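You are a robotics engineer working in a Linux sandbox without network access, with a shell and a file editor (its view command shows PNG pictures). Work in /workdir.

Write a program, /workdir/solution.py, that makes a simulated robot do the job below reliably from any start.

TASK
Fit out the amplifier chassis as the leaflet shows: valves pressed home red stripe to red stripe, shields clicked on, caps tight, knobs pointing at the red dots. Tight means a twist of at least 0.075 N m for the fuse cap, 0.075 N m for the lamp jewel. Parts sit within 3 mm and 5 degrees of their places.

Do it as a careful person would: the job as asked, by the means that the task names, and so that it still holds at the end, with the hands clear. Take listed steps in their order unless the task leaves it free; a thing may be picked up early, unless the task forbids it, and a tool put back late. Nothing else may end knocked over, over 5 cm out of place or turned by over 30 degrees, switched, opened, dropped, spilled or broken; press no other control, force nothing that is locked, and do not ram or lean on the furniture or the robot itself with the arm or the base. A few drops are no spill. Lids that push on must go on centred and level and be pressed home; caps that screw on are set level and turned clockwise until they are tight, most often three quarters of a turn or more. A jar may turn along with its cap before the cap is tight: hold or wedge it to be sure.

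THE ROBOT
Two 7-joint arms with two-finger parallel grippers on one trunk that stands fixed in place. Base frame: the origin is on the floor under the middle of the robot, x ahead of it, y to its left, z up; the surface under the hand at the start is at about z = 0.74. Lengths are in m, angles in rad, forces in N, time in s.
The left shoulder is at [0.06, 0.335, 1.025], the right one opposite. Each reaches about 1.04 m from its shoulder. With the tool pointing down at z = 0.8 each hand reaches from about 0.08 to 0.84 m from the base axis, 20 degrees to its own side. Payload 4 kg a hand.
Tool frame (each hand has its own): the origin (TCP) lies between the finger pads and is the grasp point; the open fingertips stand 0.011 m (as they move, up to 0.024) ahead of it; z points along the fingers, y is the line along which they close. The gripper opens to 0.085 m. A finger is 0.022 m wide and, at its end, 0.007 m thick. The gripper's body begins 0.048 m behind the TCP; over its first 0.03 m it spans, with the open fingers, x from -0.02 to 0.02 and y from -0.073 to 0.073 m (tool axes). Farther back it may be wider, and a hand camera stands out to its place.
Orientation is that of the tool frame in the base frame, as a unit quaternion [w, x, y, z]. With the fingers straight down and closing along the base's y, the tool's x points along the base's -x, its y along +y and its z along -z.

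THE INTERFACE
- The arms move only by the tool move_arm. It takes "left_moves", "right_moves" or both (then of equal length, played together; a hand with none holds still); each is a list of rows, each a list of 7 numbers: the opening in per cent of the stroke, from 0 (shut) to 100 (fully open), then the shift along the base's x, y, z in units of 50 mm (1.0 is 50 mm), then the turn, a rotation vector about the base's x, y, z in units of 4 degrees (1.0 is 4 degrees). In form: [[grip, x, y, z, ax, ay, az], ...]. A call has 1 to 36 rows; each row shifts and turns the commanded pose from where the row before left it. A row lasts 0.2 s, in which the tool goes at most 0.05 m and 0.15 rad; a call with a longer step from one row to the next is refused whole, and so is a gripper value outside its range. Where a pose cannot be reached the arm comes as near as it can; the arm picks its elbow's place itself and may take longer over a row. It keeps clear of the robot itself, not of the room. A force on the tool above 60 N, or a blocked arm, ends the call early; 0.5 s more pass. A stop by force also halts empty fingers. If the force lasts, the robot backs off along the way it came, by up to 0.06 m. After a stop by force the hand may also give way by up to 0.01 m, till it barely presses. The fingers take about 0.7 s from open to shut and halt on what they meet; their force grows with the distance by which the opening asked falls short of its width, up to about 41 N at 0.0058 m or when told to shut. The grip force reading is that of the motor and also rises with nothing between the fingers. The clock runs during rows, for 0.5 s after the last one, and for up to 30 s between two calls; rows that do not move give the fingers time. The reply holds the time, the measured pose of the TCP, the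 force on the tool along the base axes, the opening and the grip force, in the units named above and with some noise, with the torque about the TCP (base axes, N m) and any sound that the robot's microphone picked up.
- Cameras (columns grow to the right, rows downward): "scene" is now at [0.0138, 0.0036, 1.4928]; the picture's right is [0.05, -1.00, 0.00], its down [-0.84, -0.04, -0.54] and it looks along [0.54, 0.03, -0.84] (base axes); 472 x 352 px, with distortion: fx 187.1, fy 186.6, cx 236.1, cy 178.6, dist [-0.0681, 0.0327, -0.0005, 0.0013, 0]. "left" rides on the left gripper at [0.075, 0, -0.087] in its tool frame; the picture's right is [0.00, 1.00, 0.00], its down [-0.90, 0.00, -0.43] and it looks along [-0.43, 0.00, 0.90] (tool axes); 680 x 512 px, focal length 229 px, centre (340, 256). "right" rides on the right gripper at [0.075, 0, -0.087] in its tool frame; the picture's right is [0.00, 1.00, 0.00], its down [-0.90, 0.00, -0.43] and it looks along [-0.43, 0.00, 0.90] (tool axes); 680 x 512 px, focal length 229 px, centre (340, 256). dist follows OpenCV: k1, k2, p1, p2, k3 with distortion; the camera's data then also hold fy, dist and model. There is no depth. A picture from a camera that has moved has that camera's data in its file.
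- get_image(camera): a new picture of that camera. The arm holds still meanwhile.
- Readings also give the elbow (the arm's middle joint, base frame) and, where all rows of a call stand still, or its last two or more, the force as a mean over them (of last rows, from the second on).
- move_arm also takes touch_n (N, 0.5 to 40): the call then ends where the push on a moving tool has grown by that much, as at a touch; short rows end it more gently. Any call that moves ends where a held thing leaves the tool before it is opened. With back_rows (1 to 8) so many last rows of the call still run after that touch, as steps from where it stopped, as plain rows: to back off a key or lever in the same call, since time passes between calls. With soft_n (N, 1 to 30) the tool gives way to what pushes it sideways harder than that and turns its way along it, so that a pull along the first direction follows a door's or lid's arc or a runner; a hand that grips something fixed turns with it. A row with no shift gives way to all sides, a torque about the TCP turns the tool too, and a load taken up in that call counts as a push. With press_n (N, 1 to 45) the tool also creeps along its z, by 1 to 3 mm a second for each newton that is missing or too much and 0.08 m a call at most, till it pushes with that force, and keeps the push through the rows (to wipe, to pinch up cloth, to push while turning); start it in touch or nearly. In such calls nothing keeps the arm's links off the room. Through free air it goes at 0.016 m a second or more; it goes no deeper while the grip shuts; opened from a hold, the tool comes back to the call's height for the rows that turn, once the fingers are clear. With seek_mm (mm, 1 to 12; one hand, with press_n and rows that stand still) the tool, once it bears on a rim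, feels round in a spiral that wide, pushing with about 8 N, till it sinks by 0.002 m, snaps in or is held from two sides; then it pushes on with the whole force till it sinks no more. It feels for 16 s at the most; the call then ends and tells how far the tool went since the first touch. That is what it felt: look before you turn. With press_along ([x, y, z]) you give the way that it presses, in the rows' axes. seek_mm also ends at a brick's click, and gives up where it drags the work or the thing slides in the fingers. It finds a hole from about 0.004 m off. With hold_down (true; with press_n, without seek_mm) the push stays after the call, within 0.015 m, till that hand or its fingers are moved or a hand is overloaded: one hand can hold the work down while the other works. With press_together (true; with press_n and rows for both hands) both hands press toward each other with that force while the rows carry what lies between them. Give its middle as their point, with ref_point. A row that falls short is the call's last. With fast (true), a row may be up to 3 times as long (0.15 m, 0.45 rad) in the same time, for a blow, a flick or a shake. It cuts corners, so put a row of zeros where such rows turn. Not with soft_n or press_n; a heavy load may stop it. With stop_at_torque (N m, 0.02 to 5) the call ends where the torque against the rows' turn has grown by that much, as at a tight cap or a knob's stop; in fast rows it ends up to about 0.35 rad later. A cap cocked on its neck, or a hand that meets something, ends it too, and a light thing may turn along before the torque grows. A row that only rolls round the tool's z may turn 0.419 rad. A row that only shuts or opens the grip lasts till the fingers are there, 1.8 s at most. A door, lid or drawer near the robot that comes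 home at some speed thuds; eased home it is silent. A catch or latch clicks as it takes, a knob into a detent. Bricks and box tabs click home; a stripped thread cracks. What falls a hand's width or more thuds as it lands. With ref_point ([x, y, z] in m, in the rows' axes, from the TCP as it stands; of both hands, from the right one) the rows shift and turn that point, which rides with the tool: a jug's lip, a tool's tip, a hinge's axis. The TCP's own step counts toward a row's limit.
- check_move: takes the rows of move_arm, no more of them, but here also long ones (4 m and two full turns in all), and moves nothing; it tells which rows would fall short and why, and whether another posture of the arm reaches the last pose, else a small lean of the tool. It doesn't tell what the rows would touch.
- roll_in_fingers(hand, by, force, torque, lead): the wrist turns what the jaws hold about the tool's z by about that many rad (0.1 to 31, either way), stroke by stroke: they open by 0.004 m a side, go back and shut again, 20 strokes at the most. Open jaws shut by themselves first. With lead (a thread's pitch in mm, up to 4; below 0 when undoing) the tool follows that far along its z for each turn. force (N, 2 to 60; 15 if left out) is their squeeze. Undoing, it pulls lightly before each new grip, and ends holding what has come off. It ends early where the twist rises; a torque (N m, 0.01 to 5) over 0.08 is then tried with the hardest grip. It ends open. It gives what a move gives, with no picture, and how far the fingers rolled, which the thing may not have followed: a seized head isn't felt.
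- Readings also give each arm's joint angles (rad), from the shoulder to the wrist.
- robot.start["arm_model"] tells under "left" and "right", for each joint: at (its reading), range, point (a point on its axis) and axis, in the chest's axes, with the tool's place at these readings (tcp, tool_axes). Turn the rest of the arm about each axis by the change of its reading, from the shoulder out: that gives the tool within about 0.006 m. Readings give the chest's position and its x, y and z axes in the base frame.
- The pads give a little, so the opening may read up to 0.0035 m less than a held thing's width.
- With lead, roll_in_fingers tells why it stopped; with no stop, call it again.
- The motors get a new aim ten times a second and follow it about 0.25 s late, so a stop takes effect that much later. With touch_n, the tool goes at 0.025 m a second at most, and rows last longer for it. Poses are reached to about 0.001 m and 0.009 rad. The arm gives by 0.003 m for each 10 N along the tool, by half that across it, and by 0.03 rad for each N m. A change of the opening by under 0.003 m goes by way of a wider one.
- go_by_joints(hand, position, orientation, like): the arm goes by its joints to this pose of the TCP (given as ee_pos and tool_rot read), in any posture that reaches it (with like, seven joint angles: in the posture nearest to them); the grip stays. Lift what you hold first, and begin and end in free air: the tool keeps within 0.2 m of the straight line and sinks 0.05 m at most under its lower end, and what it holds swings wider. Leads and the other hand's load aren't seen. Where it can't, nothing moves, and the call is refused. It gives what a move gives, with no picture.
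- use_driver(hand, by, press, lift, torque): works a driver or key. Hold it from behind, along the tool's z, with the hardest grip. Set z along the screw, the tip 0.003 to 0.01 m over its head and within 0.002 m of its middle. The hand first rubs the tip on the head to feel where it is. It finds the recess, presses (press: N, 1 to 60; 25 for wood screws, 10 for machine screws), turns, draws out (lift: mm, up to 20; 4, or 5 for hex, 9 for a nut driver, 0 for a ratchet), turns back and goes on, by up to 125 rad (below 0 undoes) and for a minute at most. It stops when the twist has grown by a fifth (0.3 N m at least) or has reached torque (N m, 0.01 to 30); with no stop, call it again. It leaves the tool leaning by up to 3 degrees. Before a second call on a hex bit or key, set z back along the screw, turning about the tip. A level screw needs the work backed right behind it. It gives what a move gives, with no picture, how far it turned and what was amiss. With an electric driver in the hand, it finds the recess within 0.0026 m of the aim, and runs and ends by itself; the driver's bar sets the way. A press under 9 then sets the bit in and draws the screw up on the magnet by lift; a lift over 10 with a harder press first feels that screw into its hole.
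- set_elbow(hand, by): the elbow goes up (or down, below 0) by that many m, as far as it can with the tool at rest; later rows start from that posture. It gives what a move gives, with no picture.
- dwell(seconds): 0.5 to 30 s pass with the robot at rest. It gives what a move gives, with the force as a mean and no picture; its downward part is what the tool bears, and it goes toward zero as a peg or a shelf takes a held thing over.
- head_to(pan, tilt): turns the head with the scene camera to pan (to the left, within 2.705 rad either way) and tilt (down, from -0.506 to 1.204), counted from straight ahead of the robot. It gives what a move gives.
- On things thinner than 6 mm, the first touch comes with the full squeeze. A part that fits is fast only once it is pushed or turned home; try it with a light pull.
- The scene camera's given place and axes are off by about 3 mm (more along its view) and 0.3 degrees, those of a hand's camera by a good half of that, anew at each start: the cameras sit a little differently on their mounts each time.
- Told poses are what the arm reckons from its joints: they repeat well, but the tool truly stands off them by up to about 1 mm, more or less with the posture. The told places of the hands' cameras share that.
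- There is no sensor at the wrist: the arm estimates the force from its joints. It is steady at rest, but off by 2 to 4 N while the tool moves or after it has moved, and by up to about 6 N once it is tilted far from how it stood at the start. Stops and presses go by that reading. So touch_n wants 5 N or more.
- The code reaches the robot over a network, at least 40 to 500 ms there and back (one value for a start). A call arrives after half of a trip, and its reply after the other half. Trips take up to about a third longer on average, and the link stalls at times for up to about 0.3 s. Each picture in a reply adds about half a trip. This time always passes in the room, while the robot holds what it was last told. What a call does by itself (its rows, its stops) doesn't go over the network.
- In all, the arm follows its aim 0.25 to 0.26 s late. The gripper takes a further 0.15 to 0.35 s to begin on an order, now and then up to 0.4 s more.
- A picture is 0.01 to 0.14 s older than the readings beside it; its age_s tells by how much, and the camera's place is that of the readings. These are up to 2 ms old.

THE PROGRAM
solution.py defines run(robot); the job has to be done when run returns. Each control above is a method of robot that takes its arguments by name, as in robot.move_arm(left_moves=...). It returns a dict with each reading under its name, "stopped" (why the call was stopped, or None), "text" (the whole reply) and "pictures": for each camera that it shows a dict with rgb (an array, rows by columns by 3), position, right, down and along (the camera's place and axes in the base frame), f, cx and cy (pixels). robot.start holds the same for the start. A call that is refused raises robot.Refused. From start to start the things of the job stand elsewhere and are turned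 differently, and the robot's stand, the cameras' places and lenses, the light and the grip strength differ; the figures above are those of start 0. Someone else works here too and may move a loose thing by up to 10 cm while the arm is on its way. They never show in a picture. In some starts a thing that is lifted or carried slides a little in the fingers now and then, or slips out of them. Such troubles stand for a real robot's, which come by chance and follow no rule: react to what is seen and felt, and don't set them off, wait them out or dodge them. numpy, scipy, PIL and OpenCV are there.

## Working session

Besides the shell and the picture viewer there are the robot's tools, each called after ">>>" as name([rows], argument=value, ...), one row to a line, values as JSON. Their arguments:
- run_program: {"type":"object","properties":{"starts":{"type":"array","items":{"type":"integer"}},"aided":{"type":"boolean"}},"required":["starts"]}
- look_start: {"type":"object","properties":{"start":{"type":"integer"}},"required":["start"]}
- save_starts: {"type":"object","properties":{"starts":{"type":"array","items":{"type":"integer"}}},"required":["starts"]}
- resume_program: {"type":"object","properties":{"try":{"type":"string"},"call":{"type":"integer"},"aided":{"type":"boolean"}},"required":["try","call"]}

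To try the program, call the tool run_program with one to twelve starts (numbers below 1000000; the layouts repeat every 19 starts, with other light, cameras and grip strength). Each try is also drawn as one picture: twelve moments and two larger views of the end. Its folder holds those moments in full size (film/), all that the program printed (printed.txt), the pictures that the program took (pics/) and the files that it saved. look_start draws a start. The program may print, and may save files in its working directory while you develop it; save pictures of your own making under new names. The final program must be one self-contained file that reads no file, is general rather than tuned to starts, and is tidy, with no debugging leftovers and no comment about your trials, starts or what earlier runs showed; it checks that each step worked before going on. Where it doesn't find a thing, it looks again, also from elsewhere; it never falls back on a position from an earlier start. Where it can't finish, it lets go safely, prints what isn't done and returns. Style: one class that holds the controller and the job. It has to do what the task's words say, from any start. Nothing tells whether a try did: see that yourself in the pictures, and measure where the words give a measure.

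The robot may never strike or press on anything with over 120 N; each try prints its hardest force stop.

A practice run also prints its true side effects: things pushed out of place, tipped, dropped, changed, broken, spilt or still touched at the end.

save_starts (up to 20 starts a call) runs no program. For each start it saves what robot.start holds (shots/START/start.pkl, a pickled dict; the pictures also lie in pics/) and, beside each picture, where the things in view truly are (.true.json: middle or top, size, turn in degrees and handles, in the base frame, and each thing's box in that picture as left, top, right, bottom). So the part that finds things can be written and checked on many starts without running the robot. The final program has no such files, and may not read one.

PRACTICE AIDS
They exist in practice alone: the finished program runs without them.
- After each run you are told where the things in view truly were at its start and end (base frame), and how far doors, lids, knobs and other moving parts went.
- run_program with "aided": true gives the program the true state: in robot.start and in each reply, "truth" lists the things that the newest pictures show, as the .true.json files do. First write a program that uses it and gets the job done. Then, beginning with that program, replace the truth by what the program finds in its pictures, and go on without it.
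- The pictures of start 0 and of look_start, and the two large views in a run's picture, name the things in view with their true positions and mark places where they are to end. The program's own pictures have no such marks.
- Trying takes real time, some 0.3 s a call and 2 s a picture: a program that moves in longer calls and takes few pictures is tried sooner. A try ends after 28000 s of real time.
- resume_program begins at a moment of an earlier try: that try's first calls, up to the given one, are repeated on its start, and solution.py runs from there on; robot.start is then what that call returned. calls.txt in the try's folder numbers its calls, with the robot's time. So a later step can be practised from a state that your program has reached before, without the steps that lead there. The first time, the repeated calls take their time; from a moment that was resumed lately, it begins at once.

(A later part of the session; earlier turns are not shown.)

```bash
cd /workdir; grep -v "^[0-9#]*    \|  check " runs/015_start5/log.txt | cut -c1-190 | sed -n '5,150p'
```

```text
171#133 seen right bulb@[-195   57  -43] tilt 0 tr 1.01 |err [ 0.4 -0.8  0.5] ttilt 0
171#133 grasp right slant 0 insert 0.51 [   0.    0. -140.]
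178#137   glimpse 0.77 bulb@[-195   57  -43] tilt 0 tr 1.00 |err [ 0.4 -0.8  0.5] ttilt 0
185#141   shut 10.10 43.00 off [-0.3  0.4  0.1] F [0.3, 1.3, 0.3]
187#142 on right insert 0.42 [ 0.  0. 90.]
193#145   load bulb@[-59 -72  37] tilt 0 tr 1.00 |err [0.7 0.4 0. ] ttilt 1 | slid -0.50 tr 0.44
193#145   hover bulb@[-59 -72  37] tilt 0 tr 1.00 |err [0.7 0.4 0. ] ttilt 1 marks 3 [0.1 0.1 0. ]
196#148   > move_arm {'touch_n': 6} stopped in row 7 (right hand): the force on the tool changed by as much as was asked; the commanded pose now lies on the row's line, as far along as the t
198#148   touch [-0.5  0.  -0.1] True [-0.7, 1.2, 1.4]
209#158 check bulb@[-58 -72  14] tilt 0 tr 1.03 |err [0.8 0.  0.4] ttilt 0 off [0.  0.  0.4] lean gain 0.04
225#168 unclear right fuse@[-123  255  -36] tilt 5 tr 0.63 |err [ 2.  -0.   0.2] ttilt 0
225#168 !! fuse: the fuse is not plain to see
238#177 unclear right fuse@[-124  256  -36] tilt 2 tr 0.56 |err [0.7 0.8 0.2] ttilt 0
238#177 !! fuse: the fuse is not plain to see
247#186 unclear right fuse@[-124  253  -36] tilt 9 tr 0.52 |err [ 0.9 -2.2  0. ] ttilt 0
247#186 !! fuse: the fuse is not plain to see
266#197 unclear left fuse@[-29 411 -42] tilt 74 tr 0.54
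266#197 !! fuse: the fuse is not plain to see
278#206 !! fuse: the fuse is not there
289#215 unclear left fuse@[-30 412 -43] tilt 75 tr 0.50
289#215 !! fuse: the fuse is not plain to see
299#224 unclear left fuse@[-74 414 -53] tilt 90 tr 0.51
299#224 !! fuse: the fuse is not plain to see
309#233 unclear left fuse@[-71 411 -45] tilt 81 tr 0.56
309#233 !! fuse: the fuse is not plain to see
319#242 unclear left fuse@[-30 412 -45] tilt 84 tr 0.50
319#242 !! fuse: the fuse is not plain to see
329#251 unclear left fuse@[-70 411 -45] tilt 79 tr 0.56
329#251 !! fuse: the fuse is not plain to see
382#293 survey left 14 [np.int64(214), np.int64(-206)] [-36 232 -46]
438#337 survey right 14 [np.int64(214), np.int64(-206)] [-46 -46 -46]
457#347 unclear right fuse@[-119  255  -36] tilt 17 tr 0.51 |err [5.4 0.4 0.5] ttilt 0
457#347 !! fuse: the fuse is not plain to see
467#356 unclear right fuse@[-125  248  -35] tilt 26 tr 0.62 |err [ 0.2 -6.5  1.2] ttilt 0
467#356 !! fuse: the fuse is not plain to see
477#365 unclear right fuse@[-124  256  -36] tilt 3 tr 0.66 |err [1.2 1.1 0. ] ttilt 0
477#365 !! fuse: the fuse is not plain to see
491#376 unclear left fuse@[-28 413 -49] tilt 100 tr 0.58
491#376 !! fuse: the fuse is not plain to see
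494#379   noway left [-138  417   21] [  0.   25.  169.9] -> [-70 397  -3] [  0. -25. -10.] no route [ 75.6 179.9]
499#382 unclear left fuse@[-73 414 -53] tilt 90 tr 0.51
499#382 !! fuse: the fuse is not plain to see
511#391 unclear left fuse@[-32 411 -53] tilt 90 tr 0.51
511#391 !! fuse: the fuse is not plain to see
521#400 unclear left fuse@[-73 414 -53] tilt 90 tr 0.51
521#400 !! fuse: the fuse is not plain to see
531#409 unclear left fuse@[-74 413 -51] tilt 79 tr 0.53
531#409 !! fuse: the fuse is not plain to see
588#451 survey left 14 [np.int64(214), np.int64(-206)] [-36 232 -46]
647#495 survey right 14 [np.int64(214), np.int64(-206)] [-44 -50 -46]
665#504 seen right fuse@[-131  257  -36] tilt 25 tr 0.77 |err [-6.1  2.3  0.1] ttilt 0
665#504 grasp left slant 0 insert 1.08 [  6.6  24.4 -45.1]
681#511   glimpse 0.55 fuse@[-129  256  -36] tilt 18 tr 0.78 |err [-4.2  0.9  0. ] ttilt 0
688#515   shut 6.50 41.80 off [0.2 0.3 0.6] F [1.5, 1.7, 0.5]
690#516 on left insert 0.82 [-0.3  0.  90. ]
700#520   load fuse@[ -57 -123   46] tilt 0 tr 0.78 |err [-0.1 -3.6 -1.5] ttilt 15 | slid -0.50 tr 0.24
700#520   hover fuse@[ -57 -123   46] tilt 0 tr 0.78 |err [-0.1 -3.6 -1.5] ttilt 15 marks 4 [-0.5 -0.1  0. ]
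705#523   touch [ 0.5  0.6 16.6] False [-0.7, -0.6, 2.5]
705#524   > move_arm {'press_n': 6, 'seek_mm': 3} stopped in row 6 (left hand): it sank and bears again, or is held from two sides; the commanded pose is now the measured one ['the left tool
711#524   seek [ 1.3  6.9 -1.4] False [0.0, 1.2, 1.1]
721#534 check fuse@[ -57 -116    3] tilt 22 tr 0.79 |err [ -0.7  -4.9 -12.9] ttilt 16 off [ -0.4   0.2 -14.1] lean gain 0.14
740#545 check fuse@[ -58 -122   -1] tilt 0 tr 0.62 |err [ -1.3 -11.2 -16.5] ttilt 16 off [ -0.2  -0.2 -16.5] lean gain 0.06
740#545 !! fuse: no grip on the fuse
754#554 check fuse@[ -58 -122   28] tilt 0 tr 0.24 |err [ -1.3 -11.   12.2] ttilt 16 off [-0.2  0.  12.2] lean gain 0.00
781#572 search [ -58 -122   31]
805#584 !! fuse: the fuse is not there
820#595 seen right fuse@[ -56 -111   15] tilt 16 tr 0.79 |err [ 0.7  0.4 -0.4] ttilt 16
820#595 grasp right slant 0 insert 1.39 [15.9 -0.2 79.4]
828#599 !! fuse: the fuse seems to have been moved
842#609 seen right fuse@[ -56 -111   15] tilt 17 tr 0.69 |err [ 0.9  0.5 -0.1] ttilt 16
842#609 grasp right slant 0 insert 1.48 [16.6  0.5 91.9]
848#613   glimpse 0.45 fuse@[ -56 -111   15] tilt 17 tr 0.66 |err [ 0.9  0.5 -0.1] ttilt 16
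854#617   shut 6.10 41.10 off [ 0.4 -0.3  0.5] F [0.9, 0.5, -0.3]
857#618 on right insert 0.31 [-0.1  0.  90. ]
858#621   load fuse@[ -58 -122   46] tilt 0 tr 0.66 |err [ 1.2  0.3 -0.2] ttilt 1 | slid -0.50 tr 0.22
858#621   hover fuse@[ -58 -122   46] tilt 0 tr 0.66 |err [ 1.2  0.3 -0.2] ttilt 1 marks 3 [0.5 0.3 0. ]
862#623   touch [-0.4 -0.2 -0.2] False [-0.9, 1.6, 0.6]
864#624   press [-0.3 -0.  -0.3] False [-2.3, 0.9, 6.3]
876#634 check fuse@[ -57 -122   15] tilt 0 tr 0.86 |err [ 1.3  0.  -0. ] ttilt 0 off [0.4 0.  0. ] lean gain 0.03
888#643 seen right jewel@[-131  110  -45] tilt 0 tr 0.84 |err [1.7 0.8 0. ] ttilt 0
888#643 grasp right slant 0 insert 0.72 [ 0.  0. 10.]
902#648   glimpse 0.67 jewel@[-131  110  -45] tilt 0 tr 0.85 |err [1.4 0.7 0. ] ttilt 0
908#652   shut 19.40 42.80 off [-0.1 -0.1  0.3] F [-1.3, 0.6, -0.3]
910#653 on right insert 0.42 [ -0.1  -0.  -70. ]
915#656   load jewel@[-58 -72  50] tilt 0 tr 0.85 |err [ 0.4 -1.2 -0.5] ttilt 0 | slid 0.50 tr 0.46
915#656   hover jewel@[-58 -72  50] tilt 0 tr 0.85 |err [ 0.4 -1.2 -0.5] ttilt 0 marks 6 [ 0.5 -0.3  0. ]
920#659   touch [-0.3 -0.6  1.8] False [-0.4, -3.0, -0.7]
922#660   press [-0.2 -0.5  1.7] False [-3.5, -4.2, 4.5]
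922#661   > roll_in_fingers {'by': 12, 'force': 15, 'torque': 0.1, 'lead': 1.0}  ['fingers rolled: 12.008', 'strokes: 5']
969#662   > roll_in_fingers {'by': 12, 'force': 15, 'torque': 0.1, 'lead': 1.0} the twist at the wrist rose to the torque asked for ['fingers rolled: 0.209', 'strokes: 2']
992#672 check jewel@[-58 -72  23] tilt 0 tr 0.93 |err [ 1.  -0.4  1.3] ttilt 0 off [ 0.2 -0.4  1.3] lean gain 0.04
1004#681 seen right fuse cap@[-164 -116  -47] tilt 0 tr 0.95 |err [ 1.3 -0.2  0. ] ttilt 0
1004#681 grasp right slant 0 insert 0.52 [  0.   0. -20.]
1012#685   glimpse 0.88 fuse cap@[-164 -116  -47] tilt 0 tr 1.03 |err [1.3 0.1 0. ] ttilt 0
1019#689   shut 17.60 42.50 off [ 0.  -0.   0.2] F [-0.7, 0.5, 0.0]
1021#690 on right insert 0.32 [  -0.    -0.2 -180. ]
1028#693   load fuse cap@[ -59 -123   52] tilt 0 tr 1.03 |err [-1.   0.2 -0.2] ttilt 1 | slid 0.50 tr 0.72
1028#693   hover fuse cap@[ -59 -123   52] tilt 0 tr 1.03 |err [-1.   0.2 -0.7] ttilt 1 marks 5 [-0.2  0.1  0. ]
1032#696   touch [-1.4  0.   1.1] False [-0.3, 0.7, -3.0]
1034#697   press [-1.   0.1  1.1] False [-3.3, -1.0, 3.7]
1034#698   > roll_in_fingers {'by': 12, 'force': 15, 'torque': 0.1, 'lead': 1.0}  ['fingers rolled: 12.008', 'strokes: 5']
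1083#699   > roll_in_fingers {'by': 12, 'force': 15, 'torque': 0.1, 'lead': 1.0} the twist at the wrist rose to the torque asked for ['fingers rolled: 0.384', 'strokes: 2']
1113#709 check fuse cap@[ -58 -122   27] tilt 0 tr 0.89 |err [0.5 0.4 0.5] ttilt 0 off [-0.4  0.4  0.5] lean gain 0.02
1127#720 seen left small valve@[-66 203 -17] tilt 2 tr 0.88 mark -163.2 |err [ 0.1 -0.  -2.3] ttilt 0 merr -5.2
1127#720 grasp left slant 0 insert 0.19 [ 1.3 -0.9 40. ]
1134#724   glimpse 0.85 small valve@[-66 203 -17] tilt 1 tr 0.90 mark -160.3 |err [ 0.1 -0.  -2.1] ttilt 0 merr -2.3
1140#727   shut 20.90 43.20 off [ 0.3 -0.  -0.1] F [0.5, 0.2, -0.9]
1142#728 on left insert 0.15 [ 0. -0. 20.]
1146#731   load small valve@[  0 125  53] tilt 0 tr 0.90 mark -179.9 |err [ 0.6  0.5 -2.7] ttilt 1 merr -2.9 | slid -3.00 tr 0.46
1146#731   hover small valve@[  0 125  53] tilt 0 tr 0.90 mark -179.9 |err [ 0.6  0.5 -2.7] ttilt 1 merr -2.9 marks 7 [0.2 0.4 0. ]
1150#734   touch [ 0.5 -0.5  2.8] False [1.1, 0.5, -1.1]
1150#735   > move_arm {'press_n': 16}  ['heard: snap']
1152#735   press [ 0.7 -0.5 -1.9] True [-4.7, 2.5, 15.8]
1163#745 check small valve@[  0 125  32] tilt 1 tr 0.84 mark -176.8 |err [-0.1  0.4 -1. ] ttilt 1 merr 0.2 off [ 1.   0.2 -1. ] lean gain 0.04
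1174#754 check small valve@[  1 125  33] tilt 0 tr 0.96 mark -177.1 |err [ 0.4  0.3 -0.4] ttilt 1 merr -0.1 off [ 0.9  0.2 -0.4] lean gain 0.01
1174#754 grasp left slant 0 insert 0.15 [ 0.  0. 10.]
1181#758   glimpse 0.68 small valve@[  0 125  33] tilt 1 tr 0.88 mark -177.7 |err [ 0.1  0.3 -0.4] ttilt 1 merr -0.7
1187#761   shut 20.90 42.70 off [ 0.3 -0.2 -0.2] F [-0.5, 0.6, 1.0]
1199#772 check small valve@[  1 125  33] tilt 0 tr 0.86 mark -178.9 |err [ 1.   0.5 -1.1] ttilt 2 merr 0.1 off [ 1.5  0.4 -0.1] lean gain 0.00
1212#781 seen left small valve@[-28 353 -27] tilt 0 tr 1.07 mark -55.6 |err [0.6 0.8 0. ] ttilt 0 merr -1.6
1212#781 grasp left slant 0 insert 0.34 [ 0.  0. 60.]
1221#785   glimpse 0.71 small valve@[-28 353 -27] tilt 0 tr 1.04 mark -56.0 |err [0.6 0.8 0. ] ttilt 0 merr -2.0
1227#789   shut 20.90 43.10 off [ 0.3 -0.1 -0.1] F [-0.8, 0.6, -0.4]
1230#790 on left insert 0.34 [  0.   0. -60.]
1240#794   load small valve@[-1 81 53] tilt 0 tr 1.04 mark -179.9 |err [ 0.  -1.1 -0.7] ttilt 1 merr -1.9 | slid 1.50 tr 0.54
1240#794   hover small valve@[-1 81 51] tilt 0 tr 1.04 mark -175.8 |err [ 0.  -1.2 -2.2] ttilt 1 merr 2.2 marks 4 [0.2 0.4 0. ]
1245#797   touch [-1.  -1.1  2.3] False [-0.5, 0.9, -2.7]
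1245#798   > move_arm {'press_n': 16}  ['heard: snap']
1247#798   press [-0.3 -1.1 -1.7] True [-4.7, 1.4, 16.2]
1259#808 check small valve@[ 0 80 35] tilt 0 tr 0.80 mark 175.9 |err [0.6 0.1 1.5] ttilt 0 merr -1.1 off [0.  0.  1.5] lean gain 0.02
1270#817 check small valve@[ 0 80 34] tilt 0 tr 0.84 mark 177.7 |err [0.6 0.5 0.4] ttilt 0 merr 0.7 off [0.  0.4 0.4] lean gain 0.00
1281#826 seen left small valve@[ -7 206 -18] tilt 1 tr 0.90 mark 136.1 |err [ 1.6  0.9 -3.2] ttilt 0 merr -10.9
1281#826 grasp left slant 0 insert 0.56 [ 0.1  1.2 20. ]
1291#830   glimpse 0.98 small valve@[ -7 206 -17] tilt 1 tr 0.99 mark 139.8 |err [ 1.6  0.9 -3. ] ttilt 0 merr -7.2
1297#834   shut 20.90 42.90 off [-0.6  0.3 -0.2] F [-1.1, 0.0, -0.2]
1300#835 on left insert 0.42 [-0.3  0.2 60. ]
1304#838   load small valve@[-1 35 53] tilt 0 tr 0.99 mark -179.8 |err [-0.   1.1 -3.9] ttilt 1 merr -7.8 | slid 8.00 tr 0.55
1304#838   hover small valve@[-1 35 45] tilt 0 tr 0.99 mark -170.3 |err [ -0.    1.1 -11.9] ttilt 1 merr 1.7 marks 6 [-0.1  0.2  0. ]
1308#840   touch [-0.2  0.4 -3.7] False [-0.1, 0.6, 1.2]
1308#841   > move_arm {'press_n': 16}  ['heard: snap']
1310#841   press [ -0.1   0.3 -11.1] True [-3.3, 4.3, 14.8]
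1323#851 check small valve@[ 0 35 33] tilt 0 tr 0.94 mark 179.2 |err [ 0.3 -0.1 -0.5] ttilt 1 merr 1.2 off [-0.4 -0.2 -0.5] lean gain 0.00
1339#862 seen right shield@[  59 -207  -23] tilt 0 tr 0.87 |err [0.3 0.6 0.5] ttilt 0
1339#862 grasp right slant 0 insert 0.82 [  0.   0. 110.]
1347#866   glimpse 0.73 shield@[  59 -206  -23] tilt 0 tr 0.90 |err [0.3 0.8 0.5] ttilt 0
1354#870   shut 28.10 42.80 off [-0.3 -0.6  0.6] F [0.0, 0.0, -0.8]
```

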